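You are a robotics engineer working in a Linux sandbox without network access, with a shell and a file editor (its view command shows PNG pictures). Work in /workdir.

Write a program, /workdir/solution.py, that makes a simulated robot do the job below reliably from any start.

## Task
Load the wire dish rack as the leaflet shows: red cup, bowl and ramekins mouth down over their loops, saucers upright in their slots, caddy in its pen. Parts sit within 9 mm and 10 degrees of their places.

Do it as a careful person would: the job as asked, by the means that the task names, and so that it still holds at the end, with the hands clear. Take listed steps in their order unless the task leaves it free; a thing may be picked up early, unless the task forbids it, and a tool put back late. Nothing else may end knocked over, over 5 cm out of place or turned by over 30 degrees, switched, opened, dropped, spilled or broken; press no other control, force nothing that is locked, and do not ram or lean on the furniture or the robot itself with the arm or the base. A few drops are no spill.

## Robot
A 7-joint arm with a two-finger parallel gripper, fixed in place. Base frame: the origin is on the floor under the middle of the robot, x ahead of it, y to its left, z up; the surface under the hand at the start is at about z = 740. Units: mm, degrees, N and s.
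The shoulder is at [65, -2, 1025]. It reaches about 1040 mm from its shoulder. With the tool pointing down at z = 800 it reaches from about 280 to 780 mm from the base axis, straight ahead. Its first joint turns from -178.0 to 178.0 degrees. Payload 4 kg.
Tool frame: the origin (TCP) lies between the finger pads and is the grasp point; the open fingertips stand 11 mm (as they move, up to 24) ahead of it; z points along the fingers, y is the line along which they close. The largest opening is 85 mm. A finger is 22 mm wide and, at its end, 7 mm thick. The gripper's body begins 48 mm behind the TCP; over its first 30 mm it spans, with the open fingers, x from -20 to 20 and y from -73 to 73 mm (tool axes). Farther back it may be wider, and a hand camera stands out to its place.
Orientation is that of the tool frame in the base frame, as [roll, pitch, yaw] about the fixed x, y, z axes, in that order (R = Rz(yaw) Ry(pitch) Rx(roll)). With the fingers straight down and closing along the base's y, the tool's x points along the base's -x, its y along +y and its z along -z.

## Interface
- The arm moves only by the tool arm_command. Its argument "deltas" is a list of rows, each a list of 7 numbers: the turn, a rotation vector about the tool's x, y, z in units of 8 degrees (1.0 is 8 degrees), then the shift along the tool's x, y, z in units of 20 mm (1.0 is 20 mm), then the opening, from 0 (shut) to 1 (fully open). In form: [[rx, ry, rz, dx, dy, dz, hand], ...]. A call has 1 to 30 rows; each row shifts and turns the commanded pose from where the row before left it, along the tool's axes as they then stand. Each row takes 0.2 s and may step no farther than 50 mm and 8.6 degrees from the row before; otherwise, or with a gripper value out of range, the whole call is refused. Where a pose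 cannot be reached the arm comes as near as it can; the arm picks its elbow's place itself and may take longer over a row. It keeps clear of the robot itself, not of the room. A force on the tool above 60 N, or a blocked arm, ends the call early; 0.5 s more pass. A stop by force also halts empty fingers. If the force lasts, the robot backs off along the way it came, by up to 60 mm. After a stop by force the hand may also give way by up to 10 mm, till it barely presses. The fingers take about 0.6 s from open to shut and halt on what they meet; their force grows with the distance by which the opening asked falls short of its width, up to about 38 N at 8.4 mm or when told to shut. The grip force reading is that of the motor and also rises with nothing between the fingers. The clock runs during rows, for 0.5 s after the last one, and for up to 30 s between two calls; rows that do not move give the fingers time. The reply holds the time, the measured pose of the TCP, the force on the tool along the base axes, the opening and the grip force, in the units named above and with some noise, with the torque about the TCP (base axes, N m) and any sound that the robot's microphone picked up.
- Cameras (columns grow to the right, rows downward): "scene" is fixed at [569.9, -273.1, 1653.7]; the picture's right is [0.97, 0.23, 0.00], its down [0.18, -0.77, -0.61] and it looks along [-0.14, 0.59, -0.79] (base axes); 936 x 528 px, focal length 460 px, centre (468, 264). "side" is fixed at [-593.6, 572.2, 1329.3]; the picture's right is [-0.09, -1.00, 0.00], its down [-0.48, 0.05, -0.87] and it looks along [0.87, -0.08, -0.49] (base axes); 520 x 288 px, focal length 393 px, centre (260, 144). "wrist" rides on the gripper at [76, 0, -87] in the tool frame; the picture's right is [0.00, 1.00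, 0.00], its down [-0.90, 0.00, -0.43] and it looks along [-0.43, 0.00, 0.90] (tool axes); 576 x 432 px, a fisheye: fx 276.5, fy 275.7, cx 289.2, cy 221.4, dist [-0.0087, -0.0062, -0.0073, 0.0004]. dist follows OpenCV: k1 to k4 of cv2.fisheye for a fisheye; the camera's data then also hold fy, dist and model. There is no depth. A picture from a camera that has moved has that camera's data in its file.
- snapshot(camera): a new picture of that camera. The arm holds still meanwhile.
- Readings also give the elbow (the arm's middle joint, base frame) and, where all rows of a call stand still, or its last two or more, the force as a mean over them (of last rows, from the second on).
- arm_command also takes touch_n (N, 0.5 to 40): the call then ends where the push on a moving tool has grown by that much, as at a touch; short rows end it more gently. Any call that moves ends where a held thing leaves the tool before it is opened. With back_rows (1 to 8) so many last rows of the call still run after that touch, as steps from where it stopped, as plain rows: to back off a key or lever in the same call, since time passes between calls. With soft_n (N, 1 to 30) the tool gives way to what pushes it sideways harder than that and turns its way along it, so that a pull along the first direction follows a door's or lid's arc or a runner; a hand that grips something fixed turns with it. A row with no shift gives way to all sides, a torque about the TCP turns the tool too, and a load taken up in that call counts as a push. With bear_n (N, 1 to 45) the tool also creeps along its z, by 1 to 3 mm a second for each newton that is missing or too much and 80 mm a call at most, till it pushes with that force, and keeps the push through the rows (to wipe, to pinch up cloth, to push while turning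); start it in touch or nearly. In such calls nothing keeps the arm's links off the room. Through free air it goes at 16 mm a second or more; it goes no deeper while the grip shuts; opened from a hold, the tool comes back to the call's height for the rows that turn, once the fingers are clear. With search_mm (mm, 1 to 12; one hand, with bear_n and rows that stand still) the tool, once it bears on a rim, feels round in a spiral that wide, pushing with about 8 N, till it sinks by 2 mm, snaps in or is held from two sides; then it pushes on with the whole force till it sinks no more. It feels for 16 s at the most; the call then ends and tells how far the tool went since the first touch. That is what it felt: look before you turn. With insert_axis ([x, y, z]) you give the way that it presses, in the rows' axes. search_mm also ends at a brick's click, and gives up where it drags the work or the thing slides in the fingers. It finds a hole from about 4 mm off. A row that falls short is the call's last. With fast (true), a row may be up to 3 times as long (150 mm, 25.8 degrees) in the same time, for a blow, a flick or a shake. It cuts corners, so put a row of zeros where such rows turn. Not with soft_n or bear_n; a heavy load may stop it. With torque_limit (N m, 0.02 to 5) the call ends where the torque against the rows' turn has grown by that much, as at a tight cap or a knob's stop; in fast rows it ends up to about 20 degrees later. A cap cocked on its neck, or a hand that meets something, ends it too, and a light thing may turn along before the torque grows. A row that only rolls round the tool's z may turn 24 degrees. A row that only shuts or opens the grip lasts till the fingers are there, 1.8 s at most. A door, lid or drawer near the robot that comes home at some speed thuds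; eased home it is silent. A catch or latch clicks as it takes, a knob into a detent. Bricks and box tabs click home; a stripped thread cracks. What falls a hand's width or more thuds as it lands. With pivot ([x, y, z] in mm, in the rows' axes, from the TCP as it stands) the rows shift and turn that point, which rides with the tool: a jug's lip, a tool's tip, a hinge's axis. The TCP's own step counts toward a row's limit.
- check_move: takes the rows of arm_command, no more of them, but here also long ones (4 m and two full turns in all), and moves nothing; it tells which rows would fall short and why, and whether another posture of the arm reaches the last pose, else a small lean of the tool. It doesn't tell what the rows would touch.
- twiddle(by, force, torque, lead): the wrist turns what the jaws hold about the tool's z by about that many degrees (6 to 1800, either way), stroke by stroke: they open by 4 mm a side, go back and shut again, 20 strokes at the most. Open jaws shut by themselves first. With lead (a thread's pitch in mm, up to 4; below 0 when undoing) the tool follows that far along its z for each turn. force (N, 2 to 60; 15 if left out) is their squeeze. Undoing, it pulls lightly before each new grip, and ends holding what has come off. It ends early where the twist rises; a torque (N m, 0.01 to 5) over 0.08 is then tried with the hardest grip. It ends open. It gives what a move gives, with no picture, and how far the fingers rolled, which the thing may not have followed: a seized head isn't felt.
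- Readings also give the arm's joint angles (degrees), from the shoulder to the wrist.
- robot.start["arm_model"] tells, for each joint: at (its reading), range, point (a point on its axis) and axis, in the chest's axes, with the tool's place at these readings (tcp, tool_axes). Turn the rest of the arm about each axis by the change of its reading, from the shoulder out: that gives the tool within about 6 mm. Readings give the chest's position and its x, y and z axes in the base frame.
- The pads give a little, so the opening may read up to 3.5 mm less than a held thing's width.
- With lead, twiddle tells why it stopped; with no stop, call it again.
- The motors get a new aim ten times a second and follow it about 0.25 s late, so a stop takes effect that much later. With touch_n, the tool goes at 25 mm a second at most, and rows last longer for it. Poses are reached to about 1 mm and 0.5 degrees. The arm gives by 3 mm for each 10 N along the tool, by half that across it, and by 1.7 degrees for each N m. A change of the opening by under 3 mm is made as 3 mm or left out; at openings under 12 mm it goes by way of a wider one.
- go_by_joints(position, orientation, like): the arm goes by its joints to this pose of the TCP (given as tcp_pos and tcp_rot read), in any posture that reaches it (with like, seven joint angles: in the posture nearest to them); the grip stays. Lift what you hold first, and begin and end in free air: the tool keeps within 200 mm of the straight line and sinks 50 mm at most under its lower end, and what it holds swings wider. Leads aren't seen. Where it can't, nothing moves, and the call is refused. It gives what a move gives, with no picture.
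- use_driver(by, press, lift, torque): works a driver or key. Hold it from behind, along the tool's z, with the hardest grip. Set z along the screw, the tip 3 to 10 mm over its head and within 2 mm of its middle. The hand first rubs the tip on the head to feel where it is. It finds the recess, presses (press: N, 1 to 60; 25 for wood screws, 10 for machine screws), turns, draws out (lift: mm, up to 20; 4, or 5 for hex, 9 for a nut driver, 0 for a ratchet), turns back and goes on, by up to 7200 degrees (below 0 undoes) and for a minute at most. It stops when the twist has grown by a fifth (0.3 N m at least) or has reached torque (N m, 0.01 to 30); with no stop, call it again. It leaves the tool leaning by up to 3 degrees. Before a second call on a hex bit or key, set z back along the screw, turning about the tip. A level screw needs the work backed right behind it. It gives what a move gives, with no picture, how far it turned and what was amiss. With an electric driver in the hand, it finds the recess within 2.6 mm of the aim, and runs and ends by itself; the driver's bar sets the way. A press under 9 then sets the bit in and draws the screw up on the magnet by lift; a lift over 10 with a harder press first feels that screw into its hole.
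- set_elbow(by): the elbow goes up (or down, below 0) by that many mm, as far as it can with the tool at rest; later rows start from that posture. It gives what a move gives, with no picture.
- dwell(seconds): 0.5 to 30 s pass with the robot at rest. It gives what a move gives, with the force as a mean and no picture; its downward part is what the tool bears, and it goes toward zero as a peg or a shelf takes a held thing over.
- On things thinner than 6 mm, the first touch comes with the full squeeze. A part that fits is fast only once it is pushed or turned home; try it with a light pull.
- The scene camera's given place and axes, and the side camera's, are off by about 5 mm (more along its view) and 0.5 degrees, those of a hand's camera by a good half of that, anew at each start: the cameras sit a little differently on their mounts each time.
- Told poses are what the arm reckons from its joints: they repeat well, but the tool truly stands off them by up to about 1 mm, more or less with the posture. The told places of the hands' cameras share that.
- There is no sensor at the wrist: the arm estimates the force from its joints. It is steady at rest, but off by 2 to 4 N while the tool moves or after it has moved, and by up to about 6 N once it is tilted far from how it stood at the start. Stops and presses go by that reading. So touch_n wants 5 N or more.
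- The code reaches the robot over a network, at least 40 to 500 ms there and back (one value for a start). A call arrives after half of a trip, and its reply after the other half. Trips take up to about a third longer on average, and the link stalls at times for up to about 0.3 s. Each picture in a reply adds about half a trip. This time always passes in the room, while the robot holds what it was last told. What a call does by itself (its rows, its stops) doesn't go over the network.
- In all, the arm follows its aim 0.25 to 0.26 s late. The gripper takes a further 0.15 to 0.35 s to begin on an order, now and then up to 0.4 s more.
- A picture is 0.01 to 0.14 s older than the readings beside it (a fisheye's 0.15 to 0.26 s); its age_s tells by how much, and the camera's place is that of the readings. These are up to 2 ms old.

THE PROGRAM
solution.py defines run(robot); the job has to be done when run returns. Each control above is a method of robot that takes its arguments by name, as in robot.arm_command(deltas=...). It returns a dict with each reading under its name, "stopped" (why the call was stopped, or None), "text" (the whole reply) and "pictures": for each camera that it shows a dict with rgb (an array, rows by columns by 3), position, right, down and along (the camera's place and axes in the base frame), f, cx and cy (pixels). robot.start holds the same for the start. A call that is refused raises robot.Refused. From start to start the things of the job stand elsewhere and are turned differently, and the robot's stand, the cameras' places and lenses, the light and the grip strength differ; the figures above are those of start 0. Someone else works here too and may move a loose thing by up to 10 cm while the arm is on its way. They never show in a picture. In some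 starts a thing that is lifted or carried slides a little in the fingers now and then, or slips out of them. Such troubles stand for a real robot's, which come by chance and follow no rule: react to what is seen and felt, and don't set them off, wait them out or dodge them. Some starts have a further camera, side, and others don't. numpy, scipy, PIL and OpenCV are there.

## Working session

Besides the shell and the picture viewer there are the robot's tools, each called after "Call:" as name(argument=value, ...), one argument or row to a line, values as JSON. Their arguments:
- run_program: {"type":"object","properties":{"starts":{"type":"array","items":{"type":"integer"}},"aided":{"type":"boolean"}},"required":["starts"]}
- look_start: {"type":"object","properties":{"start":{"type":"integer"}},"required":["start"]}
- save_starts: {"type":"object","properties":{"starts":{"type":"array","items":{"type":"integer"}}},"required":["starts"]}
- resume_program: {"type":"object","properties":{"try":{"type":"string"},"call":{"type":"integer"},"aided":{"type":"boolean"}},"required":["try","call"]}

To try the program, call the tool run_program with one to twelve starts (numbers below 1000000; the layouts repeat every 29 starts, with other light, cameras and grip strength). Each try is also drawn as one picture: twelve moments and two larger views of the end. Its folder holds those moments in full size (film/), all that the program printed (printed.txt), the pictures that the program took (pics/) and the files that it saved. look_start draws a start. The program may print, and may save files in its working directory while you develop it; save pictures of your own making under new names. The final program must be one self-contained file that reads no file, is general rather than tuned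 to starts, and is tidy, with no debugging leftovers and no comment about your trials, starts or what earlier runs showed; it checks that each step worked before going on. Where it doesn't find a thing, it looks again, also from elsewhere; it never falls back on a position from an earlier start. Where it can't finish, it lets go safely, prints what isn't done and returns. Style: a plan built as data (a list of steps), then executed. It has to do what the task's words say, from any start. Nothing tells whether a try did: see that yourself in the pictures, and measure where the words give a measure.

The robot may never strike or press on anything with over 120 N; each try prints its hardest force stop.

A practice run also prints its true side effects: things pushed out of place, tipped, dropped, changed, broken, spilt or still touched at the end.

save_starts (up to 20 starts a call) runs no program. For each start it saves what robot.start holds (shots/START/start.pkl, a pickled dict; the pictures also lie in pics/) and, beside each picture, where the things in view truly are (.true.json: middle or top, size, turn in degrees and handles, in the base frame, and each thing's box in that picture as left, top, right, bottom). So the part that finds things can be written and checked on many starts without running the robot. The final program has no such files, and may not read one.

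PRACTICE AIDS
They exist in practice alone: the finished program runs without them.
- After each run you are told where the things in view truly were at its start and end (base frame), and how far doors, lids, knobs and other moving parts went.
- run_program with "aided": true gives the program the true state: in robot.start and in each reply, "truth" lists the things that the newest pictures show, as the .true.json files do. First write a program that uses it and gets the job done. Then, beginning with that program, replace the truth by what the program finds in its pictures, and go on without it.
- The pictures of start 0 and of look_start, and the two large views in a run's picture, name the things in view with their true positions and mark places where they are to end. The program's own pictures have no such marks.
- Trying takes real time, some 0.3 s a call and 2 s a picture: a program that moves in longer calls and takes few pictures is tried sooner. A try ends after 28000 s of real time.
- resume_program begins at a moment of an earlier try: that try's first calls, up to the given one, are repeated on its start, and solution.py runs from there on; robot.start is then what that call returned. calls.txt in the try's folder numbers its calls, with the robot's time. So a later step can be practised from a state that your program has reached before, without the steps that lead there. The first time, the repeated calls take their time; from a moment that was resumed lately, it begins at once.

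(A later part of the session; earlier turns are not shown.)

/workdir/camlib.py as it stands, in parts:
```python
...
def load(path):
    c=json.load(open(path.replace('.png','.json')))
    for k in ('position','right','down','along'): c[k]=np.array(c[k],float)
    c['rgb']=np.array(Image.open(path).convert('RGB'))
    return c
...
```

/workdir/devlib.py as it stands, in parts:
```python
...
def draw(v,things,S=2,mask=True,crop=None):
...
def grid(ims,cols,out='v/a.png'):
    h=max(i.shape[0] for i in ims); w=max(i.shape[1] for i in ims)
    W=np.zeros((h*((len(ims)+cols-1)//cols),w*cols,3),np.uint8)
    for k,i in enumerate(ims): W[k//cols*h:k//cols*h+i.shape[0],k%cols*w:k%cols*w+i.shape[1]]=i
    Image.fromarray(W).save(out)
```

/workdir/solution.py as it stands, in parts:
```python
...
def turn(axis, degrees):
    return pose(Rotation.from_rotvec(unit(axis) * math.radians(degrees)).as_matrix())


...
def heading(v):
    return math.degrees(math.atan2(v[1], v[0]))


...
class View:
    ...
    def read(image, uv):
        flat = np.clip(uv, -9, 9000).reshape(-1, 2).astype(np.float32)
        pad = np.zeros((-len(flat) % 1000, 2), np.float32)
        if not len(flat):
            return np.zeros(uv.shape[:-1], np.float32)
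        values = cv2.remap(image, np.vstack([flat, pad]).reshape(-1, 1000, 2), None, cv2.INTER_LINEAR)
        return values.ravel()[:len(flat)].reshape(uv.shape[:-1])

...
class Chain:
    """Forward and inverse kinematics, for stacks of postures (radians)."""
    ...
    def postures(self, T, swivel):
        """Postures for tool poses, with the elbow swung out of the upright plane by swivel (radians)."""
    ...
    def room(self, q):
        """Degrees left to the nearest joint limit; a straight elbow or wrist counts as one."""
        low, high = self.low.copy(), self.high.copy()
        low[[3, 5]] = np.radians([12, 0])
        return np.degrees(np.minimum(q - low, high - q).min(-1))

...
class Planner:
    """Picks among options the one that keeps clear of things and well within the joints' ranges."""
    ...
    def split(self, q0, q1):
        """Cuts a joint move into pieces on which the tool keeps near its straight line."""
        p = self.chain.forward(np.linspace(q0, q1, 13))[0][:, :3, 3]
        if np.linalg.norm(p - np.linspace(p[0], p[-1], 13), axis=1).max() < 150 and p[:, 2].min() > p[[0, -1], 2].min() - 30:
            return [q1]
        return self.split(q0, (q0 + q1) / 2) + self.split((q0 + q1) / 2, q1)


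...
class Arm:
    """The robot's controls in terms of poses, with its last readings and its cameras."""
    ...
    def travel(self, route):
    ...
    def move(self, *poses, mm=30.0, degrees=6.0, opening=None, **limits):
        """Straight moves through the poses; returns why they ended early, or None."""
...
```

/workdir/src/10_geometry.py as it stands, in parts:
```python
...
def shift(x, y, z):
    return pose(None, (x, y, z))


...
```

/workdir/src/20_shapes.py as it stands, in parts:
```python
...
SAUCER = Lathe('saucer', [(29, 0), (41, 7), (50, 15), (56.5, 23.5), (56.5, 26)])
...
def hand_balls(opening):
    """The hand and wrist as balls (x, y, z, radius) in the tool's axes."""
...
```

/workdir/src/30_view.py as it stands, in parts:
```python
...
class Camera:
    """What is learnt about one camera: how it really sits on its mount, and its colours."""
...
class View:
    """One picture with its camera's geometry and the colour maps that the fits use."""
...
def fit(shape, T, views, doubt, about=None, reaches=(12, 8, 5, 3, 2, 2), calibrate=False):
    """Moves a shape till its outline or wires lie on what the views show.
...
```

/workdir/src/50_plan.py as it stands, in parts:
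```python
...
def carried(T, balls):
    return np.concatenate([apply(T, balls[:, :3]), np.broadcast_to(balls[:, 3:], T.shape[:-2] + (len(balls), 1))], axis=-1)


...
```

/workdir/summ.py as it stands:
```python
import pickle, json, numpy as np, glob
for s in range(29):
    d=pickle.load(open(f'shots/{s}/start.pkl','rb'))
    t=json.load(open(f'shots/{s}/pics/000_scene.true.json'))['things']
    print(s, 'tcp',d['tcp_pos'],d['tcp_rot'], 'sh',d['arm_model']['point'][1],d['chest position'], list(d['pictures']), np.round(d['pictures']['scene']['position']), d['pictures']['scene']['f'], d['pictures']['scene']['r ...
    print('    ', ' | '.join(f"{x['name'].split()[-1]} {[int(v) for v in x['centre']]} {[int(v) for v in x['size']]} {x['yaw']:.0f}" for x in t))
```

```bash
cd /workdir; python3 summ.py | cut -c1-250; cat runs/005_start12/calls.txt | cut -c1-160 | head -90
```

```text
0 tcp [245.2, 446.7, 990.5] [180.0, 0.0, 180.0] sh [64.9, -2.2, 0.0] [0.3, 0.1, 1024.7] ['scene', 'wrist', 'side'] [ 570. -273. 1654.] 459.6 (528, 936, 3)
     rack [370, 303, 782] [368, 258, 84] -51 | cup [257, 609, 813] [72, 71, 146] -1 | bowl [186, 787, 785] [128, 125, 89] -56 | ramekin [160, 491, 761] [58, 57, 42] -167 | saucer [546, 39, 753] [114, 114, 26] 83 | ramekin [50, 544, 761] [58, 57, 42] 
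1 tcp [343.2, -305.9, 1064.3] [180.0, 0.0, 180.0] sh [56.1, -3.7, 0.0] [-0.1, 0.2, 1024.6] ['scene', 'wrist', 'side'] [  68.  418. 1752.] 560.5 (528, 936, 3)
     rack [470, -186, 782] [368, 258, 84] -102 | cup [530, 136, 813] [72, 71, 146] 127 | bowl [560, 338, 785] [128, 125, 89] -45 | ramekin [403, 103, 761] [58, 57, 42] 176 | saucer [337, -514, 753] [114, 114, 26] -30 | ramekin [352, 201, 761] [58, 57
2 tcp [155.6, -403.9, 1027.1] [-180.0, 0.0, 180.0] sh [54.8, -1.3, 0.0] [0.0, 0.1, 1024.9] ['scene', 'wrist', 'side'] [ -67.  682. 1441.] 620.2 (528, 936, 3)
     rack [403, -205, 782] [368, 258, 84] -88 | cup [554, 156, 813] [72, 71, 146] -34 | bowl [545, 312, 785] [128, 125, 89] -58 | ramekin [312, 49, 761] [58, 57, 42] -147 | saucer [286, -501, 753] [114, 114, 26] 60 | ramekin [335, 198, 761] [58, 57, 
3 tcp [436.5, -144.7, 1052.6] [179.9, 0.0, 179.8] sh [60.1, -5.4, 0.0] [-0.3, -0.0, 1024.9] ['scene', 'wrist', 'side'] [  20.  445. 1664.] 567.6 (528, 936, 3)
     rack [463, -201, 782] [368, 258, 84] -103 | cup [745, 131, 813] [72, 71, 146] 6 | bowl [636, 309, 785] [128, 125, 89] 117 | ramekin [368, 75, 761] [58, 57, 42] -167 | saucer [378, -528, 753] [114, 114, 26] 96 | ramekin [350, 180, 761] [58, 57, 4
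4 tcp [489.4, -236.5, 1023.7] [180.0, 0.1, -180.0] sh [59.3, -5.3, 0.0] [-0.1, -0.2, 1024.6] ['scene', 'wrist', 'side'] [ -63.  681. 1605.] 641.2 (528, 936, 3)
     rack [413, -86, 782] [368, 258, 84] 89 | cup [596, 275, 813] [72, 71, 146] -59 | bowl [613, 466, 785] [128, 125, 89] -1 | ramekin [344, 242, 761] [58, 57, 42] -154 | saucer [326, -379, 753] [114, 114, 26] 45 | ramekin [355, 334, 761] [58, 57, 42
5 tcp [544.5, -10.7, 988.6] [180.0, 0.0, 180.0] sh [57.0, -4.5, 0.0] [0.1, 0.0, 1024.9] ['scene', 'wrist', 'side'] [-211. -814. 1423.] 722.6 (528, 936, 3)
     rack [466, -267, 782] [368, 258, 84] -95 | cup [622, 87, 813] [72, 71, 146] 51 | bowl [719, 255, 785] [128, 125, 89] -95 | ramekin [393, -16, 761] [58, 57, 42] 176 | saucer [378, -574, 753] [114, 114, 26] -174 | ramekin [420, 110, 761] [58, 57, 
6 tcp [528.1, -131.9, 1009.7] [180.0, 0.2, -179.9] sh [60.8, -5.3, 0.0] [-0.2, 0.0, 1024.8] ['scene', 'wrist', 'side'] [-509.  479. 1451.] 644.6 (528, 936, 3)
     rack [472, 287, 782] [368, 258, 84] -39 | cup [374, 582, 813] [72, 71, 146] -41 | bowl [272, 810, 785] [128, 125, 89] 49 | ramekin [220, 400, 761] [58, 57, 42] -142 | saucer [620, -30, 753] [114, 114, 26] 87 | ramekin [154, 500, 761] [58, 57, 42
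7 tcp [514.1, -64.4, 1039.3] [-180.0, 0.0, 179.9] sh [61.3, -5.2, 0.0] [0.0, 0.1, 1024.6] ['scene', 'wrist', 'side'] [-587.  792. 1711.] 725.3 (528, 936, 3)
     rack [447, 312, 782] [368, 258, 84] -55 | cup [310, 670, 813] [72, 71, 146] -131 | bowl [392, 764, 785] [128, 125, 89] -46 | ramekin [204, 472, 761] [58, 57, 42] -137 | saucer [624, 53, 753] [114, 114, 26] -57 | ramekin [169, 560, 761] [58, 57, 
8 tcp [167.3, 450.2, 1031.0] [179.9, 0.0, -180.0] sh [65.2, -1.5, 0.0] [-0.1, -0.0, 1024.7] ['scene', 'wrist', 'side'] [-375.  576. 1653.] 628.9 (528, 936, 3)
     rack [439, 242, 782] [368, 258, 84] -40 | cup [173, 602, 813] [72, 71, 146] -112 | bowl [242, 846, 785] [128, 125, 89] 50 | ramekin [195, 378, 761] [58, 57, 42] -135 | saucer [601, -12, 753] [114, 114, 26] -156 | ramekin [124, 502, 761] [58, 57,
9 tcp [540.2, -62.0, 1022.0] [-180.0, 0.1, -180.0] sh [61.7, -5.1, 0.0] [0.1, 0.0, 1024.8] ['scene', 'wrist', 'side'] [ 999. -375. 1467.] 494.1 (528, 936, 3)
     rack [576, 244, 782] [368, 258, 84] -48 | cup [213, 411, 813] [72, 71, 146] 70 | bowl [375, 614, 785] [128, 125, 89] 51 | ramekin [363, 419, 761] [58, 57, 42] -143 | saucer [742, -46, 753] [114, 114, 26] -81 | ramekin [278, 493, 761] [58, 57, 42
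10 tcp [471.6, -42.0, 1021.2] [-180.0, 0.1, 180.0] sh [63.9, -3.7, 0.0] [-0.2, 0.1, 1024.8] ['scene', 'wrist', 'side'] [  64. -766. 1501.] 620.0 (528, 936, 3)
     rack [470, -145, 782] [368, 258, 84] -90 | cup [595, 94, 813] [72, 71, 146] -175 | bowl [604, 259, 785] [128, 125, 89] 57 | ramekin [405, 117, 761] [58, 57, 42] 161 | saucer [344, -425, 753] [114, 114, 26] -87 | ramekin [354, 206, 761] [58, 57, 
11 tcp [497.9, 66.6, 1024.1] [180.0, 0.0, 179.9] sh [57.3, -4.6, 0.0] [0.1, -0.2, 1024.8] ['scene', 'wrist', 'side'] [ 106. -935. 1892.] 622.7 (528, 936, 3)
     rack [422, -154, 782] [368, 258, 84] -94 | cup [477, 166, 813] [72, 71, 146] 86 | bowl [709, 268, 785] [128, 125, 89] -134 | ramekin [362, 112, 761] [58, 57, 42] 177 | saucer [406, -485, 753] [114, 114, 26] -121 | ramekin [371, 240, 761] [58, 57
12 tcp [464.9, -65.8, 1039.2] [-180.0, 0.0, 180.0] sh [61.5, -5.1, 0.0] [-0.1, 0.1, 1024.9] ['scene', 'wrist', 'side'] [ -18. -519. 1706.] 497.0 (528, 936, 3)
     rack [452, -181, 782] [368, 258, 84] -89 | cup [652, 106, 813] [72, 71, 146] 81 | bowl [630, 280, 785] [128, 125, 89] -162 | ramekin [425, 89, 761] [58, 57, 42] -158 | saucer [367, -468, 753] [114, 114, 26] 99 | ramekin [370, 221, 761] [58, 57, 
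13 tcp [432.2, -156.4, 1073.3] [-180.0, 0.0, 179.9] sh [59.8, -5.4, 0.0] [-0.1, -0.1, 1024.8] ['scene', 'wrist', 'side'] [ -52. -864. 1464.] 600.4 (528, 936, 3)
     rack [422, -184, 782] [368, 258, 84] -99 | cup [544, 121, 813] [72, 71, 146] -78 | bowl [691, 307, 785] [128, 125, 89] 2 | ramekin [416, 99, 761] [58, 57, 42] 178 | saucer [363, -514, 753] [114, 114, 26] 25 | ramekin [343, 201, 761] [58, 57, 42]
14 tcp [225.2, -400.4, 1035.6] [180.0, 0.0, 179.9] sh [55.0, -2.1, 0.0] [0.1, 0.2, 1024.5] ['scene', 'wrist', 'side'] [  18.  677. 1925.] 692.8 (528, 936, 3)
     rack [422, -175, 782] [368, 258, 84] -88 | cup [299, 97, 813] [72, 71, 146] 169 | bowl [566, 246, 785] [128, 125, 89] -44 | ramekin [421, 73, 761] [58, 57, 42] -172 | saucer [371, -536, 753] [114, 114, 26] -90 | ramekin [390, 188, 761] [58, 57, 
15 tcp [336.2, 337.3, 1071.7] [180.0, 0.0, 180.0] sh [64.1, -3.4, 0.0] [0.1, 0.2, 1024.8] ['scene', 'wrist', 'side'] [ 416. -548. 1506.] 556.1 (528, 936, 3)
     rack [475, 226, 782] [368, 258, 84] -48 | cup [341, 464, 813] [72, 71, 146] -171 | bowl [189, 666, 785] [128, 125, 89] -35 | ramekin [266, 379, 761] [58, 57, 42] -128 | saucer [618, -42, 753] [114, 114, 26] -166 | ramekin [170, 470, 761] [58, 57
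16 tcp [484.9, -320.7, 1022.3] [-179.9, 0.1, 180.0] sh [57.7, -4.9, 0.0] [0.1, -0.0, 1024.8] ['scene', 'wrist', 'side'] [ -67. -796. 1531.] 521.9 (528, 936, 3)
     rack [436, -237, 782] [368, 258, 84] -90 | cup [627, 49, 813] [72, 71, 146] -7 | bowl [617, 239, 785] [128, 125, 89] -8 | ramekin [384, 12, 761] [58, 57, 42] -157 | saucer [374, -569, 753] [114, 114, 26] -143 | ramekin [369, 113, 761] [58, 57, 4
17 tcp [446.0, 111.8, 1034.7] [-180.0, 0.0, 179.9] sh [57.6, -4.8, 0.0] [-0.1, 0.1, 1024.9] ['scene', 'wrist', 'side'] [ -185. -1022.  1588.] 725.3 (528, 936, 3)
     rack [476, -163, 782] [368, 258, 84] -92 | cup [519, 95, 813] [72, 71, 146] 28 | bowl [597, 288, 785] [128, 125, 89] -157 | ramekin [384, 142, 761] [58, 57, 42] 157 | saucer [399, -482, 753] [114, 114, 26] -8 | ramekin [367, 259, 761] [58, 57, 4
18 tcp [333.7, -409.0, 986.8] [-180.0, 0.0, -180.0] sh [55.6, -3.0, 0.0] [0.0, -0.2, 1024.7] ['scene', 'wrist', 'side'] [-326. 1098. 2110.] 725.3 (528, 936, 3)
     rack [480, -104, 782] [368, 258, 84] -88 | cup [611, 301, 813] [72, 71, 146] 122 | bowl [521, 458, 785] [128, 125, 89] 78 | ramekin [417, 197, 761] [58, 57, 42] -159 | saucer [384, -421, 753] [114, 114, 26] 17 | ramekin [423, 312, 761] [58, 57, 
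19 tcp [263.7, -381.6, 1019.4] [180.0, 0.0, 179.9] sh [55.3, -2.5, 0.0] [0.1, 0.0, 1024.9] ['scene', 'wrist', 'side'] [  76.  710. 1407.] 623.8 (528, 936, 3)
     rack [455, -138, 782] [368, 258, 84] -85 | cup [705, 145, 813] [72, 71, 146] -74 | bowl [576, 326, 785] [128, 125, 89] 28 | ramekin [388, 143, 761] [58, 57, 42] -170 | saucer [362, -464, 753] [114, 114, 26] 84 | ramekin [383, 230, 761] [58, 57, 
20 tcp [454.4, -72.7, 1054.9] [180.0, 0.0, 179.8] sh [60.9, -5.3, 0.0] [0.0, 0.1, 1024.9] ['scene', 'wrist', 'side'] [ 104. -721. 1544.] 476.6 (528, 936, 3)
     rack [437, -89, 782] [368, 258, 84] -82 | cup [563, 182, 813] [72, 71, 146] 22 | bowl [490, 354, 785] [128, 125, 89] 110 | ramekin [313, 170, 761] [58, 57, 42] 169 | saucer [346, -422, 753] [114, 114, 26] -60 | ramekin [314, 292, 761] [58, 57, 4
21 tcp [458.0, -38.9, 1036.7] [180.0, 0.0, -180.0] sh [64.5, 2.9, 0.0] [-0.2, -0.0, 1024.8] ['scene', 'wrist', 'side'] [-153.  667. 1921.] 725.3 (528, 936, 3)
     rack [394, -101, 782] [368, 258, 84] -100 | cup [449, 205, 813] [72, 71, 146] 54 | bowl [614, 323, 785] [128, 125, 89] -48 | ramekin [337, 185, 761] [58, 57, 42] 168 | saucer [371, -421, 753] [114, 114, 26] -145 | ramekin [295, 269, 761] [58, 57
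22 tcp [269.8, 347.5, 1010.9] [-180.0, 0.0, -180.0] sh [64.6, -2.8, 0.0] [0.0, -0.1, 1024.8] ['scene', 'wrist', 'side'] [ 542. -524. 1449.] 530.1 (528, 936, 3)
     rack [378, 267, 782] [368, 258, 84] 134 | cup [263, 637, 813] [72, 71, 146] -97 | bowl [235, 820, 785] [128, 125, 89] 126 | ramekin [188, 416, 761] [58, 57, 42] -145 | saucer [580, 6, 753] [114, 114, 26] -108 | ramekin [119, 547, 761] [58, 57, 4
23 tcp [508.8, -191.0, 1042.0] [180.0, 0.0, 180.0] sh [59.8, -5.4, 0.0] [0.0, -0.2, 1024.7] ['scene', 'wrist', 'side'] [ 208.  759. 1400.] 613.0 (528, 936, 3)
     rack [438, -165, 782] [368, 258, 84] -5 | cup [721, 134, 813] [72, 71, 146] -136 | bowl [645, 300, 785] [128, 125, 89] -99 | ramekin [367, 139, 761] [58, 57, 42] -145 | saucer [347, -437, 753] [114, 114, 26] -142 | ramekin [363, 265, 761] [58, 5
24 tcp [208.4, -468.8, 1007.7] [180.0, 0.0, -180.0] sh [55.4, -2.7, 0.0] [-0.1, -0.1, 1024.8] ['scene', 'wrist', 'side'] [  58.  614. 1477.] 528.1 (528, 936, 3)
     rack [438, -227, 782] [368, 258, 84] -176 | cup [579, 27, 813] [72, 71, 146] 20 | bowl [628, 187, 785] [128, 125, 89] 55 | ramekin [348, 98, 761] [58, 57, 42] 153 | saucer [356, -474, 753] [114, 114, 26] -6 | ramekin [424, 199, 761] [58, 57, 42]
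25 tcp [340.8, -339.8, 1078.6] [179.9, -0.1, 179.9] sh [56.7, -4.3, 0.0] [-0.0, -0.2, 1025.0] ['scene', 'wrist', 'side'] [ 156.  648. 1564.] 503.2 (528, 936, 3)
     rack [451, -104, 782] [368, 258, 84] -85 | cup [526, 223, 813] [72, 71, 146] -58 | bowl [525, 389, 785] [128, 125, 89] -83 | ramekin [396, 200, 761] [58, 57, 42] -167 | saucer [403, -386, 753] [114, 114, 26] 12 | ramekin [378, 300, 761] [58, 57,
26 tcp [207.1, -410.5, 1025.0] [-180.0, 0.0, 180.0] sh [54.9, -1.8, 0.0] [0.0, -0.0, 1024.9] ['scene', 'wrist', 'side'] [  297. -1088.  1756.] 662.7 (528, 936, 3)
     rack [401, -144, 782] [368, 258, 84] 86 | cup [469, 243, 813] [72, 71, 146] 168 | bowl [487, 401, 785] [128, 125, 89] -106 | ramekin [362, 124, 761] [58, 57, 42] -171 | saucer [310, -426, 753] [114, 114, 26] 176 | ramekin [338, 240, 761] [58, 57
27 tcp [399.9, 192.5, 1056.1] [179.9, 0.0, 180.0] sh [60.1, -5.4, 0.0] [-0.1, 0.1, 1024.7] ['scene', 'wrist', 'side'] [-377.  396. 1446.] 604.5 (528, 936, 3)
     rack [546, 275, 782] [368, 258, 84] -40 | cup [418, 575, 813] [72, 71, 146] 144 | bowl [202, 665, 785] [128, 125, 89] -65 | ramekin [308, 400, 761] [58, 57, 42] -154 | saucer [730, 11, 753] [114, 114, 26] 147 | ramekin [241, 452, 761] [58, 57, 4
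28 tcp [252.8, -384.0, 1065.1] [180.0, 0.0, -180.0] sh [55.2, -2.4, 0.0] [0.0, 0.1, 1024.9] ['scene', 'wrist', 'side'] [  73. 1053. 1657.] 725.3 (528, 936, 3)
     rack [469, -168, 782] [368, 258, 84] -90 | cup [529, 74, 813] [72, 71, 146] -86 | bowl [687, 300, 785] [128, 125, 89] 131 | ramekin [417, 149, 761] [58, 57, 42] -164 | saucer [317, -459, 753] [114, 114, 26] -83 | ramekin [391, 237, 761] [58, 57,
1 6.5 s go_by_joints
2 7.7 s arm_command
3 7.8 s snapshot
4 8.8 s arm_command
5 10.2 s arm_command
6 11.6 s go_by_joints
7 15.2 s go_by_joints
8 18.9 s go_by_joints
9 20.5 s go_by_joints
10 20.8 s snapshot
11 22.0 s arm_command
12 23.8 s arm_command
13 23.9 s snapshot
14 25.8 s arm_command
15 25.9 s snapshot
16 27.4 s arm_command
17 27.4 s snapshot
18 28.7 s go_by_joints
19 32.0 s go_by_joints
20 35.2 s go_by_joints
21 36.6 s go_by_joints
22 36.7 s snapshot
23 36.9 s snapshot
24 38.1 s arm_command
25 39.3 s arm_command
26 39.4 s snapshot
27 41.4 s arm_command
28 41.5 s snapshot
29 44.2 s dwell
30 44.2 s snapshot
31 48.1 s arm_command
32 48.2 s snapshot
33 48.4 s snapshot
34 50.5 s arm_command
35 50.6 s snapshot
36 52.0 s arm_command
37 52.1 s snapshot
38 53.3 s go_by_joints
39 56.0 s go_by_joints
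40 58.7 s go_by_joints
41 59.9 s go_by_joints
42 60.0 s snapshot
43 60.1 s snapshot
44 61.4 s arm_command
45 62.6 s arm_command
46 62.7 s snapshot
47 64.7 s arm_command
48 64.8 s snapshot
49 67.5 s dwell
50 67.5 s snapshot
51 69.8 s arm_command
52 69.9 s snapshot
53 70.0 s snapshot
54 72.2 s arm_command
55 72.3 s snapshot
56 73.8 s arm_command
57 73.8 s snapshot
58 75.3 s arm_command
59 76.5 s arm_command
60 77.8 s arm_command
61 79.0 s arm_command
62 80.4 s arm_command
63 81.8 s go_by_joints
64 85.7 s go_by_joints
65 85.8 s snapshot
66 86.8 s arm_command
67 88.6 s arm_command
68 88.7 s snapshot
69 90.7 s arm_command
70 90.7 s snapshot
71 92.2 s arm_command
72 92.3 s snapshot
```

```bash
cd /workdir; cat fitprof.py | head -60; cat > t1.py <<'E'
from devlib import *
log=pickle.load(open('runs/005_start12/log.pkl','rb'))
cam=Camera(True)
tag,c,pic,T,op=log[0]
v=View(pic,cam,carried(T,hand_balls(op)))
print(v.eye, T)
S=shift(367,-468,740)
S2,s,vis=fit(SAUCER,S,[v],[5,5,2,0,0,0])
print(S2[:3,3],s,vis)
im=draw(v,[(SAUCER,S2)],S=6,mask=False,crop=(195,235,385,310))
im2=draw(v,[],S=6,mask=False,crop=(195,235,385,310))
im2=np.clip(im2.astype(float)*2,0,255).astype(np.uint8)
grid([im,im2],1)
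E
python3 t1.py
```

```text
from devlib import *
P='runs/004_start19/pics/'; cam=Camera(True)
V={n:wview(P+f'{n:03d}_wrist.png',cam) for n in (0,32,37,42,48,53,58,63,68,73,81)}
T,s,v=fit(RACK,shift(455,-138,740)@turn(Z,-85),[V[n] for n in (0,37,48,53,58,81)],[.3,.3,.3,.001,.001,.01],reaches=(5,4,3,3,2,2,2),calibrate=True)
print(cam.mount[:3,3])
def prof(shape,items,hs=None):
    pr=shape.profile.copy() if hs is None else np.c_[shape.radius_at(hs),hs]
    for it in range(8):
        L=Lathe('x',pr); A=[];b=[];w=[]
        for (xy,pics) in items:
            T,_,_=fit(L,shift(*xy,740),[V[n] for n in pics],[.15,.15,.15,0,0,0],reaches=(3,2))
            for n in pics:
                v=V[n]; Pp,N=L.contour(v.eye-T[:3,3]); off,f,free,sc=v.offsets(L,apply(T,Pp),N,4 if it<4 else 2.5)
                nr=(N[:,:2]*unit(Pp[:,:2])).sum(1)
                B=np.array([np.interp(Pp[:,2],pr[:,1],e) for e in np.eye(len(pr))]).T*nr[:,None]
                A.append(B[f]); b.append(off[f]); w.append((1/(1+(off/.8)**2)/(.3+.5/sc)**2)[f])
        A=np.vstack(A); b=np.concatenate(b); w=np.concatenate(w)
        pr[:,0]+=np.linalg.solve(A.T@(A*w[:,None])+3*np.eye(len(pr)),A.T@(w*b))
    print(shape.name,[(round(r,1),h) for r,h in pr.tolist()],np.median(abs(b)).round(2),(A.T@(A*w[:,None])).diagonal().round())
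prof(BOWL,[((576,326),(32,37,48,42,63,58))],np.array([0,3,12,22,33,45,60,75,86,89.]))
prof(CUP,[((705,145),(42,48,32,63))],np.array([0,3,12,50,100,141,146.]))
prof(RAMEKIN,[((388,143),(53,58,37,68)),((383,230),(53,68,37))],np.array([0,3,12,33,38,42.]))
from scipy.optimize import minimize
def cost(x):
    Crate.foot=x[:2]; Crate.top=x[2:4]; Crate.rim=x[4]; C=Crate(); T=shift(379+x[5],337+x[6],740)@turn(Z,-37.2); o=[]
    for n in (63,68,73,53,37):
        v=V[n]; Pp,N=C.contour(apply(inverse(T),v.eye[None])[0]); off,f,free,sc=v.offsets(C,apply(T,Pp),N@T[:3,:3].T,4); o.append(off[f])
    o=np.concatenate(o); return np.mean(np.log1p((o/.6)**2))+.05*(x[5]**2+x[6]**2)
r=minimize(cost,[24,45,28,50,72,0,0],method='Powell',options=dict(maxfev=700,xtol=.05)); print(r.x,r.fun)
[ 183.3 -573.4  773.1] [[  -0.58   -0.5     0.64  284.4 ]
 [  -0.33    0.87    0.37 -516.3 ]
 [  -0.74    0.     -0.67  771.8 ]
 [   0.      0.      0.      1.  ]]
[ 368.92 -464.75  739.23] 0.5333333333333333 1.0
```

View /workdir/v/a.png

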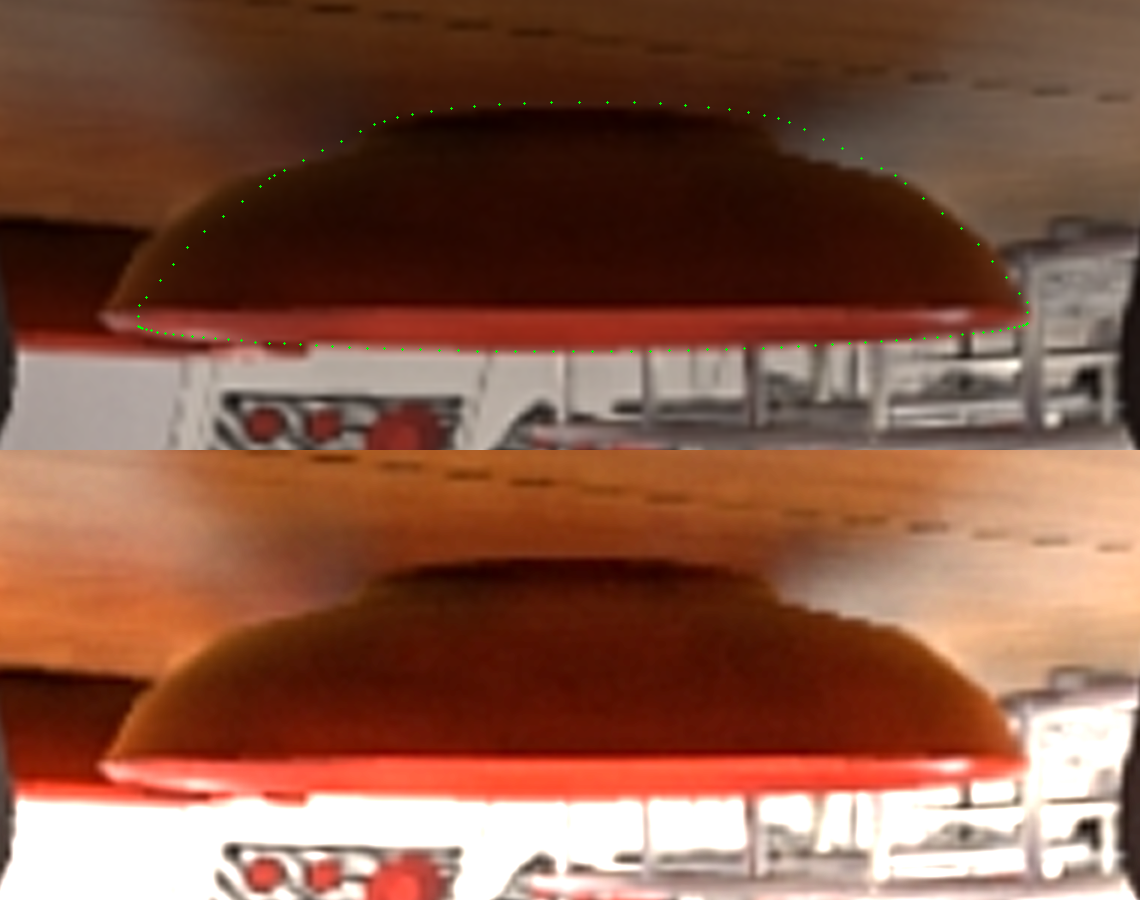

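```bash
cd /workdir; sed -i "s/^SAUCER = .*/SAUCER = Lathe('saucer', [(24, 0), (26, 3), (41, 7), (51.5, 15.5), (55, 22), (56.8, 24), (56.5, 26)])/" src/20_shapes.py
cat > dev/ex4.py <<'E'


import pickle
DOWN = turn(X, 180)
def run(robot):
    arm=Arm(robot); pl=Planner(arm.chain); log=[]
    def look(tag,cam='wrist'):
        r=robot.snapshot(camera=cam)
        log.append((tag,cam,r['pictures'][cam],arm.T,arm.opening,arm.q,r['truth']))
    def go(T):
        q,miss=arm.chain.postures(T[None],np.zeros(1))
        print(np.degrees(q).round(),miss,arm.chain.room(q))
        arm.travel(pl.split(arm.q,q[0]))
    arm.move(shift(0,0,1110-arm.T[2,3])@arm.T)
    hs=[-55,-22,11,44,77]
    if heading(arm.T[:3,3])>11: hs=hs[::-1]
    for h in hs:
        go(turn(Z,h)@shift(520,0,1120)@turn(Z,90)@DOWN); look('over')
    look('over','scene')
    r=[t for t in robot.start['truth'] if t['name']=='wire dish rack'][0]
    h=heading(r['centre'])
    go(shift(*r['centre'][:2],1110)@turn(Z,h+90)@DOWN)
    for a in (90,200,270):
        go(shift(*r['centre'][:2],880 if a!=200 else 960)@turn(Z,h+a)@DOWN); look('rack')
    pickle.dump((dict(robot.start),log),open('log.pkl','wb'))
E
cat src/*.py dev/ex4.py > solution.py; python3 - <<'E'
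exec(open('/workdir/devlib.py').read())
s=pickle.load(open('/workdir/shots/0/start.pkl','rb')); c=Chain(s)
print(s['arm_model']['range'])
for a in (90,200,270):
  for T in (turn(Z,11)@shift(520,0,1120)@turn(Z,a)@turn(X,180),shift(450,-150,880)@turn(Z,-18+a)@turn(X,180)):
    q,m=c.postures(T[None],np.zeros(1)); print(np.degrees(q).round(),m,c.room(q))
E
```

```text
[[-175.0, 175.0], [-126.0, 126.0], [-175.0, 175.0], [2.0, 145.0], [-175.0, 175.0], [-117.0, 117.0], [-175.0, 175.0]]
[[12. 20.  0. 68. -0. 92. 89.]] [0.] [25.08]
[[-21.  26.   0. 106.  -0.  47.  93.]] [0.] [38.73]
[[  12.   20.    0.   68.    0.   92. -161.]] [0.] [13.76]
[[ -21.   26.    0.  106.    0.   47. -157.]] [0.] [18.25]
[[ 12.  20.   0.  68.  -0.  92. -91.]] [0.] [25.14]
[[-21.  26.   0. 106.   0.  47. -87.]] [0.] [38.65]
```

```bash
cd /workdir; sed -i 's/for a in (90,200,270)/for a in (90,0,-90)/; s/a!=200/a!=0/' dev/ex4.py; cat src/*.py dev/ex4.py > solution.py
```

```text
(no output)
```

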